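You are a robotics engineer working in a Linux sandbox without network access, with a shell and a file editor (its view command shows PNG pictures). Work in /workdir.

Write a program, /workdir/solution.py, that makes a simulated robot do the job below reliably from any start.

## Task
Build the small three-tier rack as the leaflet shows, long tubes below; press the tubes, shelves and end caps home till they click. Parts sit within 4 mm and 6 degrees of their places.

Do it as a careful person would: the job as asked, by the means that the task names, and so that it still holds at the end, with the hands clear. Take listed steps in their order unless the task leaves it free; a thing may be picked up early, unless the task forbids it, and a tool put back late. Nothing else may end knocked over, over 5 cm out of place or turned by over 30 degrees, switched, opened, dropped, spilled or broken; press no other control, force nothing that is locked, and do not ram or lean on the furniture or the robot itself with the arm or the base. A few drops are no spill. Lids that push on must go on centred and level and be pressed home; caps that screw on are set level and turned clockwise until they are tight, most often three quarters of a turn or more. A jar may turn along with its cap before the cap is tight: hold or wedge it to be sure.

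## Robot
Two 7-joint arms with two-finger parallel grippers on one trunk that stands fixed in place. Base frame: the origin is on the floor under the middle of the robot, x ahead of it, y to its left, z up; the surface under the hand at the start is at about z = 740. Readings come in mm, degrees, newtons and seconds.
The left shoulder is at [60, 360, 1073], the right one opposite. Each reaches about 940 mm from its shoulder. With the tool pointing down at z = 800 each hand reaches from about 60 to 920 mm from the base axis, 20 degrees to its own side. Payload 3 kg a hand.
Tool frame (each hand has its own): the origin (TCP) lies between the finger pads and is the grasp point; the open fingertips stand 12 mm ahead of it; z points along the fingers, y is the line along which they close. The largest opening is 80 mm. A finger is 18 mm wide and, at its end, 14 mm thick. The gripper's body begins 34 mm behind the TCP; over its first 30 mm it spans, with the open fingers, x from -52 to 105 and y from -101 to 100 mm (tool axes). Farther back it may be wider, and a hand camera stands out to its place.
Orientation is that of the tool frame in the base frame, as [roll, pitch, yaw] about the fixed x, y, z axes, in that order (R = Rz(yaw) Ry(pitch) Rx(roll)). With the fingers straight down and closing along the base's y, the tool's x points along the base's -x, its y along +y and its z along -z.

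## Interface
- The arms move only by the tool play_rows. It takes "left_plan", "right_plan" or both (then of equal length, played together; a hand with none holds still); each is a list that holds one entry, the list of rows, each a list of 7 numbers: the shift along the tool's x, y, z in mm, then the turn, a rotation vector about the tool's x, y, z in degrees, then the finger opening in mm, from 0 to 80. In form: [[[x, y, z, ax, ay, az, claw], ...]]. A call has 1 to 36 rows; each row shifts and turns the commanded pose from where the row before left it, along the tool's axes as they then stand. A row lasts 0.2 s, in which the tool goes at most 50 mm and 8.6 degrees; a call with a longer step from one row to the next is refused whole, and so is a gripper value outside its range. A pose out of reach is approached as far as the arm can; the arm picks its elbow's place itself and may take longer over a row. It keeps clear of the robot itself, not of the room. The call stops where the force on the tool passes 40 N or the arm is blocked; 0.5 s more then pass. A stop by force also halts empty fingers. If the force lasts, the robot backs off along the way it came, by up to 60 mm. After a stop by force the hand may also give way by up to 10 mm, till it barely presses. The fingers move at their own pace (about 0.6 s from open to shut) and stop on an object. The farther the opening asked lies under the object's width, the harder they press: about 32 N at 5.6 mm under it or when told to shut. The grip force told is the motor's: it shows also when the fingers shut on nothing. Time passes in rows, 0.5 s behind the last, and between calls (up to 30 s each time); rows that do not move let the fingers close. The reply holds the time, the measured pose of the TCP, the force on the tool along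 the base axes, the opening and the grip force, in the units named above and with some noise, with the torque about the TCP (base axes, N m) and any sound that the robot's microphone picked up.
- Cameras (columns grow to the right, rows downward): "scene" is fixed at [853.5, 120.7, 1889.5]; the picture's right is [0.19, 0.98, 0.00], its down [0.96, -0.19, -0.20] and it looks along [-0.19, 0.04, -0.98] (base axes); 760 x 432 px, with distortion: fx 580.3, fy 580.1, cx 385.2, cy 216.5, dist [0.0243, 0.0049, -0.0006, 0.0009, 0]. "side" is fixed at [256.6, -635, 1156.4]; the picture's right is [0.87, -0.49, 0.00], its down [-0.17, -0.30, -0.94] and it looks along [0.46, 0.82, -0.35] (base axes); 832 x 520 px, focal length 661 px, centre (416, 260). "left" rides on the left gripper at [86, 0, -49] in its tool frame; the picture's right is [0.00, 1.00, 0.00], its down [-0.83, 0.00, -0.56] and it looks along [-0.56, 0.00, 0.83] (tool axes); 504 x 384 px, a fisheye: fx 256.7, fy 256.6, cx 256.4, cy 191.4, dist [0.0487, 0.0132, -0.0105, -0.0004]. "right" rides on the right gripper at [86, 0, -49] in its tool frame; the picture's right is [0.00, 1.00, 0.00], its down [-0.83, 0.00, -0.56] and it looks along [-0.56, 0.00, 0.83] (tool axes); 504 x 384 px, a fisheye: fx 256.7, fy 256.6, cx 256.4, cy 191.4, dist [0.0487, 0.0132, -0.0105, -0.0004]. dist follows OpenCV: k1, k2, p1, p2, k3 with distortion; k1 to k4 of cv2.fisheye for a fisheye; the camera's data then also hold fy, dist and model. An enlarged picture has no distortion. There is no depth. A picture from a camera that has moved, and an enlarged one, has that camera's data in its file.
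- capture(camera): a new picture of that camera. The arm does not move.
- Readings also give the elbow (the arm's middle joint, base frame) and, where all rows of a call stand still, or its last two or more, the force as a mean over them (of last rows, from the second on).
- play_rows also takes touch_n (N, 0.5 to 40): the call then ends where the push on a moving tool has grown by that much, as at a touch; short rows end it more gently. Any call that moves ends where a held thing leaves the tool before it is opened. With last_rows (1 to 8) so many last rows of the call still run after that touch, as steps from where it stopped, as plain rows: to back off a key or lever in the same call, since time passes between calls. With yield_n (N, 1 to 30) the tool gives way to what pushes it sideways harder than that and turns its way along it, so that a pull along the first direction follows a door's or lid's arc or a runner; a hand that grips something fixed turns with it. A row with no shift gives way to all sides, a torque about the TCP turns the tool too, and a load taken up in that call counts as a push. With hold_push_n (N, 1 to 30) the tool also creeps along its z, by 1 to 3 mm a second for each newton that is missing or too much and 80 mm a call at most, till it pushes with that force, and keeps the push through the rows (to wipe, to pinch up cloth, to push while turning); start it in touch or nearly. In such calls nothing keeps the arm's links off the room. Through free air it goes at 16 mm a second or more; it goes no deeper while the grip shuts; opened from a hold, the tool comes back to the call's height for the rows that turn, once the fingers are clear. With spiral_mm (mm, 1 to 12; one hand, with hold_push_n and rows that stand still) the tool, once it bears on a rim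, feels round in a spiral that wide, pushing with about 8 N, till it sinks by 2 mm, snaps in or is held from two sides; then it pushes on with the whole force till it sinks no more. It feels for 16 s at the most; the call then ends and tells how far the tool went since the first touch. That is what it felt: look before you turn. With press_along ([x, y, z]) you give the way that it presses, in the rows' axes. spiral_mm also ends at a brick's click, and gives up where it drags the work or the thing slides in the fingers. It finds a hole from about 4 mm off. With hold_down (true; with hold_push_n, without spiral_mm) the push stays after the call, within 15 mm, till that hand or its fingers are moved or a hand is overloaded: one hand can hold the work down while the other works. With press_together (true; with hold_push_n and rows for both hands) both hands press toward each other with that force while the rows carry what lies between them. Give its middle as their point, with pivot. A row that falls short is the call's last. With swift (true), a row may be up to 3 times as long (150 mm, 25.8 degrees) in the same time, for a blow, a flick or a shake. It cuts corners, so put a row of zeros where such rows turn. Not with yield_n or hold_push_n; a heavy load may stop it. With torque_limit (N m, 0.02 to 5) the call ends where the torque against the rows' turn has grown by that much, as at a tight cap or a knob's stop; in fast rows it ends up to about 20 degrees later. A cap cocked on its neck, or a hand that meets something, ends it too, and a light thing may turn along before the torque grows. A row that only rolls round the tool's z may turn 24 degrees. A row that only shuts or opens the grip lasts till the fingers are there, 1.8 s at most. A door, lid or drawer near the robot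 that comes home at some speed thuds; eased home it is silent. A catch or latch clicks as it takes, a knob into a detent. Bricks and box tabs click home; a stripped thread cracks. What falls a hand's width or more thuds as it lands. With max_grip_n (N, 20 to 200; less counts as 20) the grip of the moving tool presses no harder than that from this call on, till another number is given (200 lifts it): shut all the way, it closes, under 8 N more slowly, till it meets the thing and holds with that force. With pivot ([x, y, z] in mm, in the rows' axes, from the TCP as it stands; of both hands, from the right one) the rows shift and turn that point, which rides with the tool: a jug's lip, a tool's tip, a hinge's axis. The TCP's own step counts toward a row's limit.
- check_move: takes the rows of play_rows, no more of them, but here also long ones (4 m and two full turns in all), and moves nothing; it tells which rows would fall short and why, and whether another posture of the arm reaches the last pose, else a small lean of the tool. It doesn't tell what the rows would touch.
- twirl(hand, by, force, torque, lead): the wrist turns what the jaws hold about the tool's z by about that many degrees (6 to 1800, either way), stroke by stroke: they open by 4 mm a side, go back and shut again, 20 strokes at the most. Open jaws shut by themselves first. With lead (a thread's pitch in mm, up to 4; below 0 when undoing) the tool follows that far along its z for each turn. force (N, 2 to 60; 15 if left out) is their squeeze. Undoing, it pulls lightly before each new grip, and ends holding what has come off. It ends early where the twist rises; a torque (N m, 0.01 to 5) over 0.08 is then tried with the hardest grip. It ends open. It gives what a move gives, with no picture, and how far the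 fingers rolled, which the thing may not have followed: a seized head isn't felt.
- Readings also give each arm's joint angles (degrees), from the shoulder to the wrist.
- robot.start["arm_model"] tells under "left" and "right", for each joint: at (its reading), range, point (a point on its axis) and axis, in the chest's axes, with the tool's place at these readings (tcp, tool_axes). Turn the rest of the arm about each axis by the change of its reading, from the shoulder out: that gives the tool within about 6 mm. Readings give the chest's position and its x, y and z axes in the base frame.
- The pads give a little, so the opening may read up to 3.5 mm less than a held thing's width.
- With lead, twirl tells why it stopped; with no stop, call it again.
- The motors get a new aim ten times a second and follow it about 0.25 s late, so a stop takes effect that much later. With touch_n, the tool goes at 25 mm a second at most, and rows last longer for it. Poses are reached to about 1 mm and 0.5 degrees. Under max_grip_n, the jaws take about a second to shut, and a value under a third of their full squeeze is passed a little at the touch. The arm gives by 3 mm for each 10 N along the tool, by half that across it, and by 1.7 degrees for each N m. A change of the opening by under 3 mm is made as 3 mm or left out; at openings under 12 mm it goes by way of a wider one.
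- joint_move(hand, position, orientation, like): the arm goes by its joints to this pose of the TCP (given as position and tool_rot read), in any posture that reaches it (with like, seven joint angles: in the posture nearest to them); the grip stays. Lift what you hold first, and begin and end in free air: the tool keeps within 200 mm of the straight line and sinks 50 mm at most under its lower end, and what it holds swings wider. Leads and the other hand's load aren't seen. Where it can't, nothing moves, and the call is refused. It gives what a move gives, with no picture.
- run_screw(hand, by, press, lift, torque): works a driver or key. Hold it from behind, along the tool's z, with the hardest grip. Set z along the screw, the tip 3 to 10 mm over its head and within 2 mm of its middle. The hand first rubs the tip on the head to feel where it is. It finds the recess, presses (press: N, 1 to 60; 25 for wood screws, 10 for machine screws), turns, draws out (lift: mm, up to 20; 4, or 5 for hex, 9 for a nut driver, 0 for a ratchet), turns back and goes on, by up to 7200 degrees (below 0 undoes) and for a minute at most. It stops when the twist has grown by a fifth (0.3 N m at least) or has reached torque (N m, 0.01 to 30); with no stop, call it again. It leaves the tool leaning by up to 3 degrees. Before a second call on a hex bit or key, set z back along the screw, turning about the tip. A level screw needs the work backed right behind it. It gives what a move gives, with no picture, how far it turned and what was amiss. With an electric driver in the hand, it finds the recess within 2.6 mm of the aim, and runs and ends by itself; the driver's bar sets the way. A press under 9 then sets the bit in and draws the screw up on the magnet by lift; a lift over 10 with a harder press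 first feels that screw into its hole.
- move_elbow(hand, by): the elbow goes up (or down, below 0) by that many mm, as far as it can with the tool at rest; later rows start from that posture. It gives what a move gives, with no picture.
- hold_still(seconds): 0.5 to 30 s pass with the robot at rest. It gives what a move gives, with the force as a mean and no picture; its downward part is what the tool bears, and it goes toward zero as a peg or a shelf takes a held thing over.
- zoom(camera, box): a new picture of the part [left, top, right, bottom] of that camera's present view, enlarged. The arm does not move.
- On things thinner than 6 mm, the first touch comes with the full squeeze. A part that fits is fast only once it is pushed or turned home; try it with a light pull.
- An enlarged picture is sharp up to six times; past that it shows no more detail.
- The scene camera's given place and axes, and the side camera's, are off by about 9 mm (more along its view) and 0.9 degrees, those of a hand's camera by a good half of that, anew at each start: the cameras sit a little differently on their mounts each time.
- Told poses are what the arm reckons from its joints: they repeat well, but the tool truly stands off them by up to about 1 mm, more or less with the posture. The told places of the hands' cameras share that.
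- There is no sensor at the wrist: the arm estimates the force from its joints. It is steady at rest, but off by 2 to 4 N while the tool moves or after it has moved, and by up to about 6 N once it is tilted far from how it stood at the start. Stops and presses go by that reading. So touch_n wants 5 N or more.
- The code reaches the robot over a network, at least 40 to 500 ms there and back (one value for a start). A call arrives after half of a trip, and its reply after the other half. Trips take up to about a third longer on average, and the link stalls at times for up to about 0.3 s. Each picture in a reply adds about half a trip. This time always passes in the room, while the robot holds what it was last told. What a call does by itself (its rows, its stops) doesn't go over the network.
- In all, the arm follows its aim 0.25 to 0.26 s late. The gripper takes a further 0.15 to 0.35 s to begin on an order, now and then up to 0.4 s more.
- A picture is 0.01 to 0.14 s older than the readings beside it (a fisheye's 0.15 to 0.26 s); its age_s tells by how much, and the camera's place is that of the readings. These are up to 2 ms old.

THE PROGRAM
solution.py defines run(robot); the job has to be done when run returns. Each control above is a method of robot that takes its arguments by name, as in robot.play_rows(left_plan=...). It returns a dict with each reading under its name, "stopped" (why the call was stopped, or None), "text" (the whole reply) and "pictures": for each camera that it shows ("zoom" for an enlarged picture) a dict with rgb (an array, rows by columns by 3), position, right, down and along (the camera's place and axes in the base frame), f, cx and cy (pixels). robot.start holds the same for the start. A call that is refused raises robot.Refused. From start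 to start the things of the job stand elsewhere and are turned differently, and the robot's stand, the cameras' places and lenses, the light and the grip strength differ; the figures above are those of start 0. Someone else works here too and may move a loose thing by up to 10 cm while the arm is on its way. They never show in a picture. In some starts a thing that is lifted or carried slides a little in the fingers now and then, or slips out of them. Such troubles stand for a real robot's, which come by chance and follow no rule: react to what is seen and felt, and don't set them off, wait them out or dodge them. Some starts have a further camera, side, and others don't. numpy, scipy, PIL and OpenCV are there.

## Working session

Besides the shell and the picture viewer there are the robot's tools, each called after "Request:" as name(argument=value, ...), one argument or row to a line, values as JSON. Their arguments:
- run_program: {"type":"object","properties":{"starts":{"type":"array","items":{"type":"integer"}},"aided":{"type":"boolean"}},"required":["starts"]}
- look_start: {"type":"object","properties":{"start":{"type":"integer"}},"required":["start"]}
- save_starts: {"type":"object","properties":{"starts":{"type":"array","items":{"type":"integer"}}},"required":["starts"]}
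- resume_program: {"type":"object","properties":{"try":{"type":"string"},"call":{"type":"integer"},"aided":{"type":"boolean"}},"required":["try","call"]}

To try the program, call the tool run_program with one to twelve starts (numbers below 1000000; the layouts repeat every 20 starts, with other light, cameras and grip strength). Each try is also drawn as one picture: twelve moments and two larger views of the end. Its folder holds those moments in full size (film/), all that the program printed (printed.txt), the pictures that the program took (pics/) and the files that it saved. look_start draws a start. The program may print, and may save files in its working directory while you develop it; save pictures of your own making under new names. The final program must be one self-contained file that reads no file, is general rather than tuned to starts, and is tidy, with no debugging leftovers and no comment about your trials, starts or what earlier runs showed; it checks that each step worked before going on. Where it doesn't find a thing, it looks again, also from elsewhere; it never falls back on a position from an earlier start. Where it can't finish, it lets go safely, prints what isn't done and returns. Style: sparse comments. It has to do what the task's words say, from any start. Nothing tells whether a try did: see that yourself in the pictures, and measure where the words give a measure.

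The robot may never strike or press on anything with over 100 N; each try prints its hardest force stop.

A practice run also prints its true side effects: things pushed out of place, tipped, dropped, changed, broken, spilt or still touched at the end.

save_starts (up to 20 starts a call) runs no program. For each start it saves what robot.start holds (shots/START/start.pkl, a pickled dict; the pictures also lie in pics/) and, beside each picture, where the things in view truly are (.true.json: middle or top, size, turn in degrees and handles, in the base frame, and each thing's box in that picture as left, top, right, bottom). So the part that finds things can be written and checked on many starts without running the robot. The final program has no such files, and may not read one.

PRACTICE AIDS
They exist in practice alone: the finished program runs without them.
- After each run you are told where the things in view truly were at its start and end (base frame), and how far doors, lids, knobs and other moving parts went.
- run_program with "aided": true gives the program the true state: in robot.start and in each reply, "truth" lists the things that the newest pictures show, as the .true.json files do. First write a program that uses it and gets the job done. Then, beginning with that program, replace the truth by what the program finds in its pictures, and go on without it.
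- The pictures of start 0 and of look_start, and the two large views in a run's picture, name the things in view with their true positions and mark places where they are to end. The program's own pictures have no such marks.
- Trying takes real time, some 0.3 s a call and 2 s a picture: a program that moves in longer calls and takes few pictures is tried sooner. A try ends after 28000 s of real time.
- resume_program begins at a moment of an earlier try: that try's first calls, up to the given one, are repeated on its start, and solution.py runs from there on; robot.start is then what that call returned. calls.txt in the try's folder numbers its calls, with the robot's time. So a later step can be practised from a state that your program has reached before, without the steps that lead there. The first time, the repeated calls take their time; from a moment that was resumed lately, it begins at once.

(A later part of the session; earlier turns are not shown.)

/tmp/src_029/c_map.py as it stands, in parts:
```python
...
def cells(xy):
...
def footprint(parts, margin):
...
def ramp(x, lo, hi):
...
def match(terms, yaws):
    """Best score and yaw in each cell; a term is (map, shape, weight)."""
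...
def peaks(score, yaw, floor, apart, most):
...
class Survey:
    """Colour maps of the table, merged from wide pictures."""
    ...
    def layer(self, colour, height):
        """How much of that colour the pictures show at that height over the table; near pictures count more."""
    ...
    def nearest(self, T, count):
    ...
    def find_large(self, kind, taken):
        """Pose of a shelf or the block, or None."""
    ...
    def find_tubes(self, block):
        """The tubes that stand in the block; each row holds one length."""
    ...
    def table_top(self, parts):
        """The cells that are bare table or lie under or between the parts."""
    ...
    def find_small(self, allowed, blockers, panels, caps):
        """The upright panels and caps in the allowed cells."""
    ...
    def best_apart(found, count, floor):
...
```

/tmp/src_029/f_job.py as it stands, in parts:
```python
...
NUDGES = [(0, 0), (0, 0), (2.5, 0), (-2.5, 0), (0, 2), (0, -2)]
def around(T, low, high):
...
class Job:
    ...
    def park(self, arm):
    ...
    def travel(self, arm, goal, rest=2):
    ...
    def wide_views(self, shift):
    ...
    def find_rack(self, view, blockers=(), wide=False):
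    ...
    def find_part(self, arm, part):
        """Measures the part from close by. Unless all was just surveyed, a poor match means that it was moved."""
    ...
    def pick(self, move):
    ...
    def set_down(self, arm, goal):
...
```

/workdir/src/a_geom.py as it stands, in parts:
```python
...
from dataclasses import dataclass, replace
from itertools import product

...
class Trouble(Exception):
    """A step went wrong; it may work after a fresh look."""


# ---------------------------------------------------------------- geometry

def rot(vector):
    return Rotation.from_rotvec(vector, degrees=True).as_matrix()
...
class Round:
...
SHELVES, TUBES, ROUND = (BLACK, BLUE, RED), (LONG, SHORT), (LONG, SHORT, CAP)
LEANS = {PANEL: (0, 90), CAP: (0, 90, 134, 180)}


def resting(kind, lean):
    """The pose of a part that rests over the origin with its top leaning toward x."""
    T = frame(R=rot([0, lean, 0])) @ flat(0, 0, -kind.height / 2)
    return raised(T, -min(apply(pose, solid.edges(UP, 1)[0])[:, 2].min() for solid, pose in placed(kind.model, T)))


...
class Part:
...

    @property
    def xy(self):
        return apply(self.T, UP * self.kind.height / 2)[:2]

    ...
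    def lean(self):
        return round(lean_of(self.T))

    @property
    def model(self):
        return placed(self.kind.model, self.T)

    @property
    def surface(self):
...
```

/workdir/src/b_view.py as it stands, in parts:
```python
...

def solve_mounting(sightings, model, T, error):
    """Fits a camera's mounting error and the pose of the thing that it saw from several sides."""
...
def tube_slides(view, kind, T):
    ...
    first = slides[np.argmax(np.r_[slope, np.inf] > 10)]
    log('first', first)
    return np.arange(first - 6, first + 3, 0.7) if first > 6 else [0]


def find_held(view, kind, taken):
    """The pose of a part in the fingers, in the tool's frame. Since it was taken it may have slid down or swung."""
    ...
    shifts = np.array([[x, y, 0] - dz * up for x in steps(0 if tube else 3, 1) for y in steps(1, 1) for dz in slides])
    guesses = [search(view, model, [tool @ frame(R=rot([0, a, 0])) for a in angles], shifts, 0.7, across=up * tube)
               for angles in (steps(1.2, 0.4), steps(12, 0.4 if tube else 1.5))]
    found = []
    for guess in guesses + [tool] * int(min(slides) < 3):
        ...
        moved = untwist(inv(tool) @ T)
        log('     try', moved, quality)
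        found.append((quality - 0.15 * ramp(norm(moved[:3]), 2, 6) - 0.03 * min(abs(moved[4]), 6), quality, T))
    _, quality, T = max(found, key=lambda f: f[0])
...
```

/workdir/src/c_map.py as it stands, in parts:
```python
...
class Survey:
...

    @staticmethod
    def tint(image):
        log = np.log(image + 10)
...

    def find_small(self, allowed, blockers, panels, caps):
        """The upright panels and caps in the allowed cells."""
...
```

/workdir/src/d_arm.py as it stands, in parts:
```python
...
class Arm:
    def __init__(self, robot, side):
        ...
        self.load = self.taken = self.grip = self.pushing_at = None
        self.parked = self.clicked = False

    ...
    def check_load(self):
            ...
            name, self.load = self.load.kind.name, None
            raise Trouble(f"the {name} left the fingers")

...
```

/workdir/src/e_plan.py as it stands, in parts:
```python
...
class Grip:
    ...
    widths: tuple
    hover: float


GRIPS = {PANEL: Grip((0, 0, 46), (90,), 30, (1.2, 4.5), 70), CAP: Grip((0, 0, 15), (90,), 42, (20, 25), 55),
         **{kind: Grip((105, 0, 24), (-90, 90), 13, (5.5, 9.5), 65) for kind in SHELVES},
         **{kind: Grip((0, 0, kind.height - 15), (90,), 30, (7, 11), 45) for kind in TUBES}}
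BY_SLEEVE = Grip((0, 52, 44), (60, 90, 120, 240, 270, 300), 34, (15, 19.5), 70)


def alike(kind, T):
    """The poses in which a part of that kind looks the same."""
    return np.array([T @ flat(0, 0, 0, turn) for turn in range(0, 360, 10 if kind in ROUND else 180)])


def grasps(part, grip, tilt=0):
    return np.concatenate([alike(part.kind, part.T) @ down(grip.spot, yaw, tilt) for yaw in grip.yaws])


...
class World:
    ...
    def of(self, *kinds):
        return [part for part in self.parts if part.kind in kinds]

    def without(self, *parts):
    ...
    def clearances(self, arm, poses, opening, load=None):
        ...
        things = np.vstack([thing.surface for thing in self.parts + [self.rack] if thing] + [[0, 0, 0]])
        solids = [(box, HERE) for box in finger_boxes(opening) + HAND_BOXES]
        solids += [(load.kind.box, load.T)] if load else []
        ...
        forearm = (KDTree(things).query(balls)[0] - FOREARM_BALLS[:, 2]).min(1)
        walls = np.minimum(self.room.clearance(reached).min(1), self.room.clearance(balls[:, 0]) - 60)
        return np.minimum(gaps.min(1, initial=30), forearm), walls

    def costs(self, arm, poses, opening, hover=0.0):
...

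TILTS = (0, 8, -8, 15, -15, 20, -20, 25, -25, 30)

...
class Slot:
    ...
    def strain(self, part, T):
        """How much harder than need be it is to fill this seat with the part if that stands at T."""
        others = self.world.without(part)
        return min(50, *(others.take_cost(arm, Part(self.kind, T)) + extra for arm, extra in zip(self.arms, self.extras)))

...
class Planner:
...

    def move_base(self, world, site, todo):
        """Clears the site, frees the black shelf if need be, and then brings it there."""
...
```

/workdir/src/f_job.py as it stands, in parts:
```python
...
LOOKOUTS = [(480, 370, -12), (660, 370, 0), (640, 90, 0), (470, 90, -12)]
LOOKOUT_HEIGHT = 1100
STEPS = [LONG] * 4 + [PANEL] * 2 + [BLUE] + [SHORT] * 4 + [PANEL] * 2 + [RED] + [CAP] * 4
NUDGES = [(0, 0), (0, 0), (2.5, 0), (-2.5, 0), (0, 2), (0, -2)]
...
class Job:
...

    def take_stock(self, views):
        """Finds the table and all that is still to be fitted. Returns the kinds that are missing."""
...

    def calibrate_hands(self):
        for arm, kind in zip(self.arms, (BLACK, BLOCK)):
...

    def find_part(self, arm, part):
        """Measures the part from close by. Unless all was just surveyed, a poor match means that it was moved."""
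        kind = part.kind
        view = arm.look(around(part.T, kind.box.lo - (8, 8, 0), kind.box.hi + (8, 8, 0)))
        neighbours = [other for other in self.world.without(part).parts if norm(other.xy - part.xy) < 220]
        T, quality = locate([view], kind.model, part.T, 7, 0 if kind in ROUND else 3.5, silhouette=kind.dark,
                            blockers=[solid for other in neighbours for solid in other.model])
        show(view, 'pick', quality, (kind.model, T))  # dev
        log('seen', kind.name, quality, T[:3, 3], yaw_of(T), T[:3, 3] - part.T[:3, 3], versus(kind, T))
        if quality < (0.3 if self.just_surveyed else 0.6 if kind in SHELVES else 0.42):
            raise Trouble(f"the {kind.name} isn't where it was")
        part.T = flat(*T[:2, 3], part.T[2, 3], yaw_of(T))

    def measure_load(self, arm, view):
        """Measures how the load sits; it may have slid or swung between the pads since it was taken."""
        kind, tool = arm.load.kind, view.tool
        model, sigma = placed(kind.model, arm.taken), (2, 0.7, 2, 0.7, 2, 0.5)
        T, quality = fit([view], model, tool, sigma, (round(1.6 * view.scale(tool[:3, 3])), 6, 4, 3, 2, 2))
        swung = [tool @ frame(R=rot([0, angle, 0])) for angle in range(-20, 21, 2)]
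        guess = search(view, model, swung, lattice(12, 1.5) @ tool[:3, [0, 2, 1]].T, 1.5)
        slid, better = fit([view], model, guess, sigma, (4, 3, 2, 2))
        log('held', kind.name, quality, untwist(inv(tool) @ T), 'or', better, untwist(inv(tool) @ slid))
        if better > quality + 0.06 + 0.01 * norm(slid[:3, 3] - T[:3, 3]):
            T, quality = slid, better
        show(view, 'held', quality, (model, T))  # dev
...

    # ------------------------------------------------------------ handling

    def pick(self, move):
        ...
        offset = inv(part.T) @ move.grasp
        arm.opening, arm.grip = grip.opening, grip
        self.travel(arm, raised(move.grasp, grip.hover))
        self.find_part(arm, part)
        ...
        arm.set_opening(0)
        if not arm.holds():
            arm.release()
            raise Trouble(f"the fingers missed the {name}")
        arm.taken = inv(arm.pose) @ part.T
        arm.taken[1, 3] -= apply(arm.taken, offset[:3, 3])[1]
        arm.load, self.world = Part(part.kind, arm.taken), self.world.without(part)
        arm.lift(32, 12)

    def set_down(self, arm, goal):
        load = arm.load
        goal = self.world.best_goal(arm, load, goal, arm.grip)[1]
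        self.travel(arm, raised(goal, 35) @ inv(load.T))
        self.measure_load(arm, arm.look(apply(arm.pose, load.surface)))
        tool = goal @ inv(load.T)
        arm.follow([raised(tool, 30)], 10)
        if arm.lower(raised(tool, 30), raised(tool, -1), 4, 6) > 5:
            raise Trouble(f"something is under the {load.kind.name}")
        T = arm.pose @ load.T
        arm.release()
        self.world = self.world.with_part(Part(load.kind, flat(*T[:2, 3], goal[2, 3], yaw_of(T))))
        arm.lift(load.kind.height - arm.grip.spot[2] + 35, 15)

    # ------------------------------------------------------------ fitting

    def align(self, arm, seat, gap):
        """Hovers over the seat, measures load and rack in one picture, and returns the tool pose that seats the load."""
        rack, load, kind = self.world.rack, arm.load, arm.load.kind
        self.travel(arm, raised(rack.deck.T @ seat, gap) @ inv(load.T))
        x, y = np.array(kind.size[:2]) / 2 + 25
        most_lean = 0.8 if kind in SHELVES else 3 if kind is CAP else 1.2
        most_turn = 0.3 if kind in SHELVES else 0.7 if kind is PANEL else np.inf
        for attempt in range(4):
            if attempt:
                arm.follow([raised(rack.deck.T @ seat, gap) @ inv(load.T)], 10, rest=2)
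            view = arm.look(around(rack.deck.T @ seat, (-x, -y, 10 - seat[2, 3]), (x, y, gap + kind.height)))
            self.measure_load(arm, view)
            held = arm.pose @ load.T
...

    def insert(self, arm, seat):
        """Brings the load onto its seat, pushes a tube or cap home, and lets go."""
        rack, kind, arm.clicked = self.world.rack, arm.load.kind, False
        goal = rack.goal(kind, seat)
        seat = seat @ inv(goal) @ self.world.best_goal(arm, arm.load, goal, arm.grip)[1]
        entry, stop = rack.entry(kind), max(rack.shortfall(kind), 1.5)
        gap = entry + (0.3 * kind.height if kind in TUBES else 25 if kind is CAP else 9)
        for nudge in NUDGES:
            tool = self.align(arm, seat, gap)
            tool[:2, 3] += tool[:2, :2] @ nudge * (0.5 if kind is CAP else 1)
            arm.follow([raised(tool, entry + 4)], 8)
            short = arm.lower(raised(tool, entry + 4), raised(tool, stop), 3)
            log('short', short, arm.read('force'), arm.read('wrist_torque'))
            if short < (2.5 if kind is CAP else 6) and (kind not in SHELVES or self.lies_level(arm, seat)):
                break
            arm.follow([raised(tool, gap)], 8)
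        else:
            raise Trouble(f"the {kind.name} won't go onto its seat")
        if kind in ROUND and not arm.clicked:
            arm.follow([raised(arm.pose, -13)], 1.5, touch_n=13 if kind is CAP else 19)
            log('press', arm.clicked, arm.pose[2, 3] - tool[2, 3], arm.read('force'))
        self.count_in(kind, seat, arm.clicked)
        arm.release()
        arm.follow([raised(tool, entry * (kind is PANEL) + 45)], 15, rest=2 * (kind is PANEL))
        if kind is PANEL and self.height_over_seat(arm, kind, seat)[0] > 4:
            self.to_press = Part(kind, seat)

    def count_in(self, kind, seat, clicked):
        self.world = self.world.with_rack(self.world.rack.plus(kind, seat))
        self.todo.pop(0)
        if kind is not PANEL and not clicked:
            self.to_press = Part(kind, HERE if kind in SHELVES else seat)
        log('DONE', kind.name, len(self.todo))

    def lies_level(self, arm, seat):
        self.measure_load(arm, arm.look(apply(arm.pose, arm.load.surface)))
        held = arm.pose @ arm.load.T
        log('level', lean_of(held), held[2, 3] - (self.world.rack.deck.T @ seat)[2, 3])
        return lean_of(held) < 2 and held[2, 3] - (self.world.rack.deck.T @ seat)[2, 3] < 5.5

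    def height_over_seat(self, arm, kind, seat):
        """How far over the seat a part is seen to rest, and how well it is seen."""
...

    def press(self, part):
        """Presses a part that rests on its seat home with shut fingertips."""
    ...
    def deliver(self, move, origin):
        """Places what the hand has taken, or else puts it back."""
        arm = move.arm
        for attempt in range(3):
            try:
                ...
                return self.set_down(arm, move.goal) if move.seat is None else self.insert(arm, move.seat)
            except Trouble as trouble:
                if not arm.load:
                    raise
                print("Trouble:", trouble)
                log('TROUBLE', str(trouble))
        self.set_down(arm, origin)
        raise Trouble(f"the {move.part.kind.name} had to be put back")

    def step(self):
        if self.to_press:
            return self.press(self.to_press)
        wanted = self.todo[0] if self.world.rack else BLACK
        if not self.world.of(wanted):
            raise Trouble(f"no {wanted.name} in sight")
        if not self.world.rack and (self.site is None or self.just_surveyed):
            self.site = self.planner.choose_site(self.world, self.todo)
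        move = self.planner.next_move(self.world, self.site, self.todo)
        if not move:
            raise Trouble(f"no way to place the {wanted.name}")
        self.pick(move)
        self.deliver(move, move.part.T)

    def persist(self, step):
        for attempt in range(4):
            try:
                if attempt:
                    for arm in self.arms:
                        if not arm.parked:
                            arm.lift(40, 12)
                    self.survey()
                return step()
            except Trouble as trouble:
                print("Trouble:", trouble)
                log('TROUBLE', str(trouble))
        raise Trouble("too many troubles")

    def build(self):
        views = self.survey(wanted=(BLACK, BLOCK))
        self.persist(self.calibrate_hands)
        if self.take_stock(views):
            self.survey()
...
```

View /tmp/a.jpg

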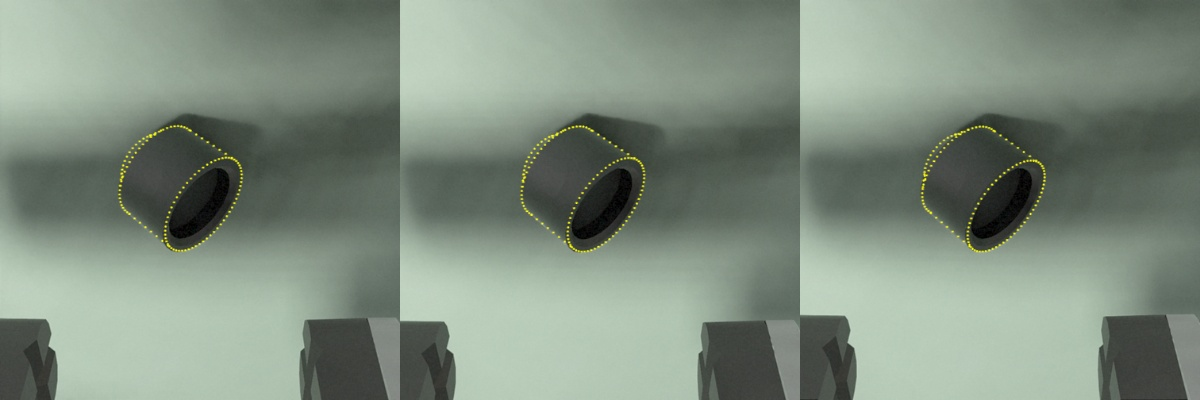

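```bash
cd /workdir; python3 - <<'EOF'
exec(open('/workdir/dev/sub.py').read())
sub('src/a_geom.py',
('''    """A step went wrong; it may work after a fresh look."""
''','''    """A step went wrong; it may work after a fresh look."""


class Slipped(Trouble):
    """The load left the fingers."""
'''),
('''LEANS = {PANEL: (0, 90), CAP: (0, 90, 134, 180)}
''',''),
('''    T = frame(R=rot([0, lean, 0])) @ flat(0, 0, -kind.height / 2)
    return raised(T, -min(apply(pose, solid.edges(UP, 1)[0])[:, 2].min() for solid, pose in placed(kind.model, T)))
''','''    if not lean:
        return HERE
    T = frame(R=rot([0, lean, 0])) @ flat(0, 0, -kind.height / 2)
    return raised(T, -min(apply(pose, solid.edges(UP, 1)[0])[:, 2].min() for solid, pose in placed(kind.model, T)))
'''),
('''        return round(lean_of(self.T))
''','''        return round(lean_of(self.T))

    @property
    def stand(self):
        """The level pose under a part that rests."""
        return self.T @ inv(resting(self.kind, self.lean))
'''))
sub('src/b_view.py',
('def find_held(view, kind, taken):','def find_held(view, kind, taken, knocked):'),
('''    guesses = [search(view, model, [tool @ frame(R=rot([0, a, 0])) for a in angles], shifts, 0.7, across=up * tube)
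               for angles in (steps(1.2, 0.4), steps(12, 0.4 if tube else 1.5))]
''','''    swings = [steps(1.2, 0.4)] + [steps(12, 0.4) if tube else steps(20, 2)] * (knocked or not tube)
    guesses = [search(view, model, [tool @ frame(R=rot([0, a, 0])) for a in angles], shifts, 0.7, across=up * tube)
               for angles in swings]
'''),
("        log('     try', moved, quality)\n",""),
("    log('first', first)\n",""),
('''def solve_mounting(''','''def locate_part(views, part, span, turn, **outline):
    """Finds a part near its pose, resting as it does. Returns its pose and how well it is seen."""
    rest, stand = resting(part.kind, part.lean), part.stand
    turn *= part.kind not in ROUND or part.lean % 180 != 0
    T, quality = locate(views, placed(part.kind.model, rest), stand, span, turn, silhouette=part.kind.dark, **outline)
    return flat(*T[:2, 3], stand[2, 3], yaw_of(T)) @ rest, quality


def solve_mounting('''))
cut('src/c_map.py','    def find_small(','    @staticmethod\n    def best_apart','''    def find_small(self, allowed, blockers, panels, caps, floor=0):
        """Panels and caps in the allowed cells at that height over the table: a few more than asked, likeliest first."""
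        def spot(kind, lean, count, terms):
            score, yaw = match(terms, [0] if kind is CAP else np.arange(0, 180, 4))
            for T in peaks(np.where(allowed, score, 0), yaw, 0.3 if kind is CAP else 0.4, 18, 3 * count):
                guess = Part(kind, raised(T, floor) @ resting(kind, lean))
                seen, quality = locate_part(self.nearest(T, 2), guess, 4, 3, blockers=blockers + self.blockers)
                log('small', kind.name, lean, floor, guess.xy, yaw_of(T), score[cells(T[:3, 3])], quality)
                yield quality + score[cells(T[:3, 3])], quality, Part(kind, seen)

        low, middle, high = (self.layer("dark", floor + height) for height in (9, 26, 44))
        upright = np.minimum(np.minimum(low, middle), high)
        found = [*spot(PANEL, 0, panels, [(upright, lambda x, y: np.hypot(x, y - 52) < 7, 0.6),
                                          (upright, lambda x, y: (x < 2.5) & (y < 42), 0.4),
                                          (upright, lambda x, y: (abs(x - 15) < 4) & (y < 40), -0.3)]),
                 *spot(PANEL, 90, min(panels, 1), [(low, lambda x, y: (x < 23) & (y < 58), 1.0),
                                                   (low, lambda x, y: (x < 42) & (y < 78) & ((x > 31) | (y > 67)), -1.0)])]
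        parts = self.best_apart(found, panels + 2, 0.3)
        allowed = allowed & ~footprint(parts[:panels], 9)
        blockers = blockers + [solid for part in parts[:panels] for solid in part.model]
        found = spot(CAP, 0, caps, [(low, lambda x, y: np.hypot(x, y) < 10, 1.0),
                                    (low, lambda x, y: abs(np.hypot(x, y) - 23) < 3, -1.0)])
        return parts + self.best_apart(found, caps + 2, 0.2)

''')
sub('src/d_arm.py',
('''        self.parked = self.clicked = False''','''        self.parked = self.clicked = self.knocked = False'''),
('raise Trouble(f"the {name} left the fingers")','raise Slipped(f"the {name} left the fingers")'))
sub('src/e_plan.py',
('''    hover: float

''','''    hover: float
    tips: float = 2.5

'''),
('Grip((0, 0, kind.height - 15), (90,), 30, (7, 11), 45)','Grip((0, 0, kind.height - 21), (90,), 30, (7, 11), 51)'),
('''BY_SLEEVE = Grip((0, 52, 44), (60, 90, 120, 240, 270, 300), 34, (15, 19.5), 70)
''','''BY_SLEEVE = Grip((0, 52, 44), (60, 90, 120, 240, 270, 300), 34, (15, 19.5), 70)
TOPPLED = {PANEL: Grip((0, 52, 43), (), 34, (13, 19.5), 70, tips=10), CAP: Grip((0, 0, 9), (), 42, (20, 25), 55)}
'''),
('''    return np.array([T @ flat(0, 0, 0, turn) for turn in range(0, 360, 10 if kind in ROUND else 180)])


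def grasps(part, grip, tilt=0):
    return np.concatenate([alike(part.kind, part.T) @ down(grip.spot, yaw, tilt) for yaw in grip.yaws])
''','''    step = 360 if lean_of(T) > 1 else 10 if kind in ROUND else 180
    return np.array([T @ flat(0, 0, 0, turn) for turn in range(0, 360, step)])


def grasp_at(spot, grip, yaw, tilt):
    """The tool at a spot over the floor z = 0, raised if the fingertips would come too low."""
    overhang = 12 * np.cos(np.radians(tilt)) + 9 * abs(np.sin(np.radians(tilt)))
    return down((*spot[:2], max(spot[2], grip.tips + overhang)), yaw, tilt)


def grasps(part, grip, tilt=0):
    return np.concatenate([alike(part.kind, part.T) @ grasp_at(grip.spot, grip, yaw, tilt) for yaw in grip.yaws])
'''),
('''        return [part for part in self.parts if part.kind in kinds]
''','''        """The upright parts of those kinds."""
        return [part for part in self.parts if part.kind in kinds and not part.lean]
'''),
('''        solids = [(box, HERE) for box in finger_boxes(opening) + HAND_BOXES]''','''        solids = [(box, HERE) for box in HAND_BOXES + finger_boxes(opening)]'''),
('''        walls = np.minimum(self.room.clearance(reached).min(1), self.room.clearance(balls[:, 0]) - 60)
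        return np.minimum(gaps.min(1, initial=30), forearm), walls
''','''        table = np.minimum(reached[:, :8 * len(HAND_BOXES), 2].min(1), (balls[..., 2] - FOREARM_BALLS[:, 2]).min(1)) - TABLE
        walls = np.minimum(self.room.clearance(reached).min(1), self.room.clearance(balls[:, 0]) - 60)
        return np.min([gaps.min(1, initial=30), forearm, table], axis=0), walls
'''),
('TILTS = (0, 8, -8, 15, -15, 20, -20, 25, -25, 30)','TILTS = (0, 8, -8, 15, -15, 20, -20, 25, -25, 30, -35, -45)'),
('''        others = self.world.without(part)
        return min(50,''','''        if T[2, 3] > TABLE + 5:
            return 50
        others = self.world.without(part)
        return min(50,'''),
('''    def move_base(self''','''    def right(self, world, part, deck):
        """Takes a toppled part and sets it down with the hand tilted the other way, which turns it toward upright."""
        kind, grip, others, best = part.kind, TOPPLED[part.kind], world.without(part), Move()
        rest, after = resting(kind, part.lean), resting(kind, part.lean - (88 if kind is PANEL else 65))
        turns = (0, 180) if kind is PANEL else range(0, 360, 20) if part.lean == 180 else (0,)
        ways = product((180,), (25, 16, 8), (1, -1)) if kind is PANEL else ((180, 20, 1), (0, -45, 1))
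        spots, (edge, far, apart) = world.room.spots(CAP, others.parts + [deck])
        margin = np.minimum(apart, edge) - kind.size[1] / 2
        rough = np.where(margin < 20, np.inf, 4 * ramp(margin, 90, 20) + norm(spots[:, :2, 3] - part.xy, axis=1) / 400)
        for (yaw, tilt, side), arm in product(ways, self.arms):
            grasp = grasp_at(apply(rest, np.multiply(grip.spot, (1, side, 1))), grip, yaw, tilt)
            stands = np.array([part.stand @ flat(0, 0, 0, turn) for turn in turns])
            taking = others.costs(arm, stands @ grasp, grip.opening, grip.hover) + (25 - abs(tilt)) / 4 * (kind is PANEL)
            if taking.min() >= best.cost:
                continue
            reach = norm(spots[:, :2, 3] - arm.shoulder[:2], axis=1)
            near = list(spread_out(spots, rough + abs(reach - 430) / 70, 30, 40))
            goals = [spots[k] @ flat(0, 0, 0, arm.heading(spots[k, :3, 3]) + turn - yaw) @ after
                     for k in near for turn in (-20, 0, 20)]
            if goals:
                placing = others.costs(arm, goals @ inv(rest) @ grasp, grip.opening, 50) + np.repeat(rough[near], 3)
                stand = stands[taking.argmin()]
                best = min(best, Move(taking.min() + placing.min(), arm, Part(kind, stand @ rest), grip, stand @ grasp,
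                                      goals[placing.argmin()]))
        return best

    def move_base(self'''))
EOF
python3 - <<'EOF'
exec(open('/workdir/dev/sub.py').read())
cut('src/f_job.py','    def take_stock(','    def calibrate_hands','''    def missing(self):
        needed = self.todo + [BLOCK] + [BLACK] * (not self.world.rack)
        for part in self.world.parts:
            needed.remove(part.kind)
        return needed

    def take_stock(self, views):
        """Finds the table and the large parts and tubes still to be fitted. Returns what looks like panels and caps."""
        keep_views(self, views)  # dev
        rack = self.world and self.world.rack
        blockers, standing, parts = [], [], []
        if rack:
            self.find_rack(Survey(views).nearest(rack.deck.T, 1)[0], wide=True)
            blockers, standing = rack.block(rack.surface[:, 2].max()), [rack.deck]
        survey = Survey(views, blockers)
        for kind in [kind for kind in (RED, BLUE) if kind in self.todo] + [BLOCK] + [BLACK] * (not rack):
            T = survey.find_large(kind, footprint(standing + parts, 40))
            parts += [] if T is None else [Part(kind, T)]
        room = self.world.room if rack else Room(survey.table_top(parts), (-540, 540))
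        allowed = (room.edge_distance > 6) & ~footprint(standing + parts, 8)
        for block in [part for part in parts if part.kind is BLOCK]:
            found = sorted(survey.find_tubes(block), key=lambda f: -f[0])
            for kind in TUBES:
                parts += [tube for quality, tube in found if tube.kind is kind and quality > 0.1][:self.todo.count(kind)]
        self.world, self.just_surveyed = World(room, parts, rack), True
        solids = [solid for part in parts for solid in part.model]
        self.last_survey = survey  # dev
        return survey.find_small(allowed, solids, self.todo.count(PANEL), self.todo.count(CAP))

    def first_stock(self, views):
        for part in self.take_stock(views):
            if part.kind in self.missing():
                self.world = self.world.with_part(part)
        show_world(self, self.last_survey)  # dev

    def on_top_of_things(self, views):
        """What looks like a missing panel or cap on a shelf or on the block."""
        survey, rack = Survey(views), self.world.rack
        for thing in self.world.of(BLUE, RED, BLOCK) + [rack.deck] * bool(rack and rack.deck.kind is not BLACK):
            floor = thing.T[2, 3] - TABLE + (BLOCK.height if thing.kind is BLOCK else CLOTH_HEIGHT)
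            counts = [self.missing().count(kind) for kind in (PANEL, CAP)]
            if any(counts):
                yield from survey.find_small(footprint([thing], 0), [], *counts, floor)[:2]

    def survey(self):
        """Looks over the whole table anew. Panels and caps that aren't where they were get a close look."""
        views, tried = [], []
        for shift in LOOKOUT_SHIFTS:
            views += self.wide_views(shift)
            known = [part for part in self.world.parts if part.kind in (PANEL, CAP)]
            found = self.take_stock(views)
            for old in known:
                if any(new.kind is old.kind and norm(new.xy - old.xy) < 6 for new in found):
                    self.world = self.world.with_part(old)
            for lead in chain(found, known, self.on_top_of_things(views)):
                alike_parts = [part for part in self.world.parts + tried if part.kind is lead.kind]
                if lead.kind in self.missing() and all(norm(part.xy - lead.xy) > 15 or part.lean != lead.lean and
                                                       part in tried for part in alike_parts):
                    tried.append(lead)
                    self.inspect(lead)
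            show_world(self, self.last_survey)  # dev
            if not self.missing():
                return
            print("Not found yet:", ", ".join(kind.name for kind in self.missing()))

    def viewpoints(self, arm, centre, distance, lowest, wishes):
        """Tool poses that look at the centre, as near to each wish (turn, tilt, slant) as can be, and their cost."""
        options, poses = list(product(range(-80, 81, 10), (-15, 0, 10, 20, 30), (24, 34))), []
        for turn, tilt, slant in options:
            R = down((0, 0, 0), arm.heading(centre) + turn, tilt)[:3, :3]
            ray = R @ [-np.sin(np.radians(slant)), 0, np.cos(np.radians(slant))]
            poses.append(frame(centre - distance * ray - R @ arm.mount[:3, 3], R))
        poses, rack = np.array(poses), self.world.rack
        costs = np.where(poses[:, 2, 3] < lowest, np.inf, self.world.costs(arm, poses, arm.opening))
        if rack:
            costs += 30 * hidden(rack.block(rack.deck.T[2, 3]), (poses @ arm.mount)[:, :3, 3], centre, 12)
        costs = costs + norm((np.array(options) - np.array(wishes)[:, None]) / (5, 3, 6), axis=2)
        return poses[costs.argmin(1)], costs.min(1).sum()

    def inspect(self, lead):
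        """Looks at a panel or cap from two sides. If it is there, it joins the world as it stands or lies."""
        kind, stand, views = lead.kind, lead.stand, []
        options = [(*self.viewpoints(arm, apply(stand, 12 * UP), distance, stand[2, 3] + 80, ((-45, 0, 24), (45, 0, 24))), arm)
                   for distance in (190, 260, 340) for arm in self.arms]
        poses, cost, arm = min(options, key=lambda option: option[1] + option[0][:, 2, 3].mean() / 30)
        if np.isinf(cost):
            return False
        for pose in poses:
            self.travel(arm, pose)
            views.append(arm.look(around(lead.T, kind.box.lo - 20, kind.box.hi + 20)))
        ways = [(lead.lean, 0)] if kind is PANEL else [(0, 0), (180, 0), *product((90, 134), range(0, 360, 20))]
        guesses = [Part(kind, stand @ flat(0, 0, 0, turn) @ resting(kind, lean)) for lean, turn in ways]
        T, quality = likeliest(locate_part(views, guess, 12, 10) for guess in guesses)
        for view in views: show(view, 'inspect', quality, (kind.model, T))  # dev
        log('INSPECT', kind.name, arm.side, cost, quality, Part(kind, T).xy, Part(kind, T).lean, yaw_of(T), versus(kind, T))
        if quality > 0.42:
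            self.world = self.world.with_part(Part(kind, T))
        return quality > 0.42

    def calibrate(self, arm, target, fittings=()):
        """Measures how the hand's camera is mounted by looking at one thing from several sides."""
        model = target.kind.model + [solid for part in fittings for solid in placed(part.model, inv(target.T))]
        height = max(part.kind.height for part in [target, *fittings])
        T, sightings = target.T, []
        wishes = (0, 0, 24), (-80, 0, 24), (0, 30, 24), (80, 0, 24)
        for pose in self.viewpoints(arm, apply(T, UP * height / 2), 225 + height / 3, TABLE + height + 45, wishes)[0]:
            self.travel(arm, pose)
            x, y = np.array(target.kind.size[:2]) / 2 + 12
            view = arm.look(around(T, (-x, -y, 0), (x, y, height)))
            guesses = [T] + [slide(view, model, raised(T, dz), 14, 2, (-1.5, 0, 1.5)) for dz in (-6, 0, 6)]
            seen, quality = likeliest(fit([view], model, guess, [9] * 3 + [1] * 3, (8, 6, 4, 3, 2)) for guess in guesses)
            show(view, 'cal', quality, (model, seen))  # dev
            if quality > 0.5:
                points, tangents = view.outline(model, seen)
                sightings.append((view, points, *view.edges_near(seen, points, tangents, 2)))
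                arm.error[:], T = solve_mounting(sightings, model, T, arm.error)
            log('mount', arm.side, arm.error, T[:3, 3], yaw_of(T), quality)
        if len(sightings) < 3:
            raise Trouble(f"the {target.kind.name} isn't where it was")

''')
cut('src/f_job.py','    def find_part(','    # ------------------------------------------------------------ handling','''    def find_part(self, arm, part):
        """Measures the part from close by. Unless all was just surveyed, a poor match means that it was moved."""
        kind, others = part.kind, self.world.without(part)
        view = arm.look(around(part.T, kind.box.lo - (8, 8, 0), kind.box.hi + (8, 8, 0)))
        blockers = [solid for other in others.parts if norm(other.xy - part.xy) < 220 for solid in other.model]
        T, quality = locate_part([view], part, 7, 3.5, blockers=blockers)
        show(view, 'pick', quality, (kind.model, T))  # dev
        log('seen', kind.name, quality, T[:3, 3], yaw_of(T), T[:3, 3] - part.T[:3, 3], versus(kind, T))
        if quality < (0.3 if self.just_surveyed else 0.6 if kind in SHELVES else 0.42):
            self.world = others if kind in (PANEL, CAP) else self.world
            raise Trouble(f"the {kind.name} isn't where it was")
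        part.T = T

    def measure_load(self, arm, view):
        kind = arm.load.kind
        T, quality = find_held(view, kind, arm.taken, arm.knocked)
        log('held', kind.name, quality, untwist(T @ inv(arm.taken)))
        show(view, 'held', quality, (kind.model, view.tool @ T))  # dev
        if quality < 0.2:
            raise Trouble(f"the {kind.name} sits badly in the fingers")
        arm.load.T = T
        log('   true', versus(kind, view.tool @ T, view.tool))

''')
sub('src/f_job.py',
('LOOKOUT_HEIGHT = 1100\n','LOOKOUT_HEIGHT, LOOKOUT_SHIFTS = 1100, (0, 45, -35)\n'),
('''        arm.opening, arm.grip = grip.opening, grip
''','''        arm.opening, arm.grip, arm.knocked, arm.clicked = grip.opening, grip, False, False
'''),
('''        if not arm.holds():
            arm.release()
''','''        log('gripped', arm.read('grip_width'), arm.pose[2, 3] - grasp[2, 3])
        if not arm.holds():
            arm.release()
            self.world = self.world.without(part) if part.kind in (PANEL, CAP) else self.world
'''),
('''        arm.taken[1, 3] -= apply(arm.taken, offset[:3, 3])[1]
''','''        arm.taken[1, 3] -= apply(arm.taken, offset[:3, 3])[1]
'''))
cut('src/f_job.py','    def set_down(','    # ------------------------------------------------------------ fitting','''    def set_down(self, arm, goal):
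        load, kind = arm.load, arm.load.kind
        goal = self.world.best_goal(arm, load, goal, arm.grip)[1]
        self.travel(arm, raised(goal, 35) @ inv(load.T))
        self.measure_load(arm, arm.look(apply(arm.pose, load.surface)))
        tool = goal @ inv(load.T)
        arm.follow([raised(tool, 30)], 10)
        if arm.lower(raised(tool, 30), raised(tool, -1), 4, 6) > 5:
            raise Trouble(f"something is under the {kind.name}")
        T, upright = arm.pose @ load.T, lean_of(goal) < 1
        part = Part(kind, flat(*Part(kind, T).xy, goal[2, 3] if upright else TABLE, yaw_of(T)))
        arm.release()
        if upright:
            self.world = self.world.with_part(part)
        arm.lift(kind.height - arm.grip.spot[2] + 35, 15)
        if not upright and not self.inspect(part):
            raise Trouble(f"the {kind.name} isn't where it was set down")

    def back_off(self):
        """Lowers a load that is still held till it rests on something, lets go, and lifts the hands."""
        for arm in self.arms:
            if arm.load:
                arm.lower(arm.pose, raised(arm.pose, TABLE - apply(arm.pose, arm.load.surface)[:, 2].min()))
                arm.release()
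            if not arm.parked:
                arm.lift(40, 12)

''')
cut('src/f_job.py','    def insert(','    def lies_level','''    def insert(self, arm, seat):
        """Brings the load onto its seat and lets go; a tube or cap only once it has clicked."""
        rack, kind = self.world.rack, arm.load.kind
        goal = rack.goal(kind, seat)
        seat = seat @ inv(goal) @ self.world.best_goal(arm, arm.load, goal, arm.grip)[1]
        entry, stop = rack.entry(kind), max(rack.shortfall(kind), 1.5)
        gap = entry + (0.3 * kind.height if kind in TUBES else 25 if kind is CAP else 9)
        for nudge in NUDGES:
            tool = self.align(arm, seat, gap)
            tool[:2, 3] += tool[:2, :2] @ nudge * (0.5 if kind is CAP else 1)
            short = arm.lower(raised(tool, gap), raised(tool, stop), 3)
            log('short', short, arm.read('force'), arm.read('wrist_torque'))
            entered = short < (2.5 if kind is CAP else 9 if kind in TUBES else 6)
            if arm.clicked and kind in ROUND or entered and self.settle(arm, seat):
                break
            arm.knocked = True
            arm.follow([raised(tool, gap)], 8)
        else:
            raise Trouble(f"the {kind.name} won't go onto its seat")
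        if kind is not PANEL:
            self.count_in(kind, seat, arm.clicked)
        arm.release()
        arm.follow([raised(tool, entry * (kind is PANEL) + 50)], 15, rest=2 * (kind is PANEL))
        if kind is PANEL and not self.find_on_seat(arm, kind, seat):
            raise Trouble("the side panel isn't on its tubes")

    def settle(self, arm, seat):
        """Pushes a tube or cap till it clicks, or sees that a shelf lies on all four tubes."""
        kind = arm.load.kind
        if kind not in ROUND:
            return kind is PANEL or self.lies_level(arm, seat)
        for force in (13, 22) if kind is CAP else (19, 27):
            touched = arm.follow([raised(arm.pose, -13)], 1.5, touch_n=force)
            log('press', arm.clicked, touched, arm.read('force'))
            if arm.clicked or not touched:
                break
        return arm.clicked

    def count_in(self, kind, seat, home):
        self.world = self.world.with_rack(self.world.rack.plus(kind, seat))
        self.todo.pop(0)
        if not home:
            self.to_press = Part(kind, HERE if kind in SHELVES else seat)
        log('DONE', kind.name, len(self.todo))

''')
cut('src/f_job.py','    def height_over_seat(','    def press(','''    def find_on_seat(self, arm, kind, seat):
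        """Looks for a part that is no longer held on its seat, or on top of what leads to it."""
        rack, entry = self.world.rack, self.world.rack.entry(kind)
        T = rack.deck.T @ seat
        view = arm.look(around(T, kind.box.lo - 12, kind.box.hi + (12, 12, entry)))
        blockers = placed(rack.model, rack.deck.T)
        heights = np.r_[np.arange(0, max(rack.shortfall(kind), 3) + 4, 4), entry]
        guesses = [raised(T, dz) for dz in heights] + [slide(view, kind.model, raised(T, entry), 8, 1, blockers=blockers)]
        seen, quality = likeliest(fit([view], kind.model, guess, (1.5, 1.5, 2, 0.1, 0.1, 0.3), (4, 3, 2, 2),
                                      blockers=blockers) for guess in guesses)
        height = seen[2, 3] - T[2, 3]
        show(view, 'down', quality, (kind.model, seen))  # dev
        log('down', quality, height, versus(kind, seen))
        if quality < 0.45:
            return False
        if height < 0.75 * entry:
            self.count_in(kind, seat, height < 4 if kind is PANEL else arm.clicked)
        else:
            self.world = self.world.with_part(Part(kind, level(seen)))
        return True

    def fell_onto_seat(self, arm, kind, seat):
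        rack = self.world.rack
        way = raised(rack.deck.T @ seat, rack.entry(kind) + 60)[:3, 3] - (arm.pose @ arm.taken)[:3, 3]
        if norm(way[:2]) > 60:
            return False
        arm.set_opening(arm.grip.opening)
        arm.follow([raised(arm.pose, max(way[2], 0)), frame(way) @ arm.pose], 15, rest=2)
        return self.find_on_seat(arm, kind, seat)

''')
cut('src/f_job.py','            except Trouble as trouble:\n                if not arm.load:',None,'''            except Trouble as trouble:
                if isinstance(trouble, Slipped) and move.seat is not None and self.fell_onto_seat(arm, kind, move.seat):
                    return None
                if not arm.load:
                    raise
                print("Trouble:", trouble)
                log('TROUBLE', str(trouble))
        self.set_down(arm, origin)
        raise Trouble(f"the {kind.name} had to be put back")

    def next_move(self):
        if not self.world.rack and not self.world.of(BLACK):
            raise Trouble("no black shelf in sight")
        if not self.world.rack and (self.site is None or self.just_surveyed):
            self.site = self.planner.choose_site(self.world, self.todo)
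        deck = self.world.rack.deck if self.world.rack else Part(BLACK, self.site)
        for part in [part for part in self.world.parts if part.lean]:
            move = self.planner.right(self.world, part, deck)
            if move:
                self.world = self.world.without(part).with_part(move.part)
                return move
        move = self.planner.next_move(self.world, self.site, self.todo)
        if not move:
            raise Trouble(f"no {(self.todo[0] if self.world.rack else BLACK).name} that can be placed")
        return move

    def step(self):
        if self.to_press:
            return self.press(self.to_press)
        move = self.next_move()
        self.pick(move)
        return self.deliver(move, move.part.T)

    def persist(self, step):
        for attempt in range(5):
            try:
                if attempt:
                    self.back_off()
                    self.survey()
                return step()
            except Trouble as trouble:
                print("Trouble:", trouble)
                log('TROUBLE', str(trouble))
        raise Trouble("too many troubles")

    def build(self):
        views = []
        for shift in LOOKOUT_SHIFTS:
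            views += self.wide_views(shift)
            self.first_stock(views)
            if self.world.of(BLACK) and self.world.of(BLOCK):
                break
        self.persist(self.calibrate_hands)
        self.first_stock(views)
        if self.missing():
            self.survey()
        checkpoint(self, views)  # dev
        for _ in range(80):
            self.persist(self.step)
            if not self.todo and not self.to_press:
                return
        raise Trouble("too many moves")

    def withdraw(self):
        for arm in self.arms:
            for _ in range(3):
                try:
                    if arm.load:
                        self.back_off()
                    self.park(arm)
                except Trouble as trouble:
                    print("Trouble:", trouble)


def run(robot):
    job = Job(robot)
    try:
        job.build()
        print("The rack is built.")
    except (Trouble, robot.Refused) as trouble:
        print(f"Stopped: {trouble}. Not fitted:", ", ".join(kind.name for kind in job.todo))
    job.withdraw()
''')
sub('src/f_job.py',('''        arm = move.arm
        for attempt in range(3):''','''        arm, kind = move.arm, move.part.kind
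        for attempt in range(3):'''))
sub('src/a_geom.py',('from itertools import product','from itertools import chain, product'))
sub('src/e_plan.py',('''    @property
    def post_top(self):''','''    def block(self, top):
        """A box round the rack up to that height, as a model."""
        return [(Box((-114, -61, TABLE), (114, 61, top)), raised(self.deck.T, -self.deck.T[2, 3]))]

    @property
    def post_top(self):'''))
EOF
cat dev/build.py
```

```text
import sys,re,glob
mode=sys.argv[1] if len(sys.argv)>1 else 'dev'
s=''.join(open(f).read() for f in sorted(glob.glob('/workdir/src/[a-y]_*.py')))
if mode=='final':
    s=''.join(l for l in s.splitlines(True) if not l.strip().startswith('log(') and not l.rstrip().endswith('# dev'))
else:
    s+=open('/workdir/src/z_dev.py').read()+f"STOP={mode!r}\nSAVE={'save' in sys.argv}\n"
open('/workdir/solution.py','w').write(s); compile(s,'solution.py','exec'); print(len(s.splitlines()),'lines')
```

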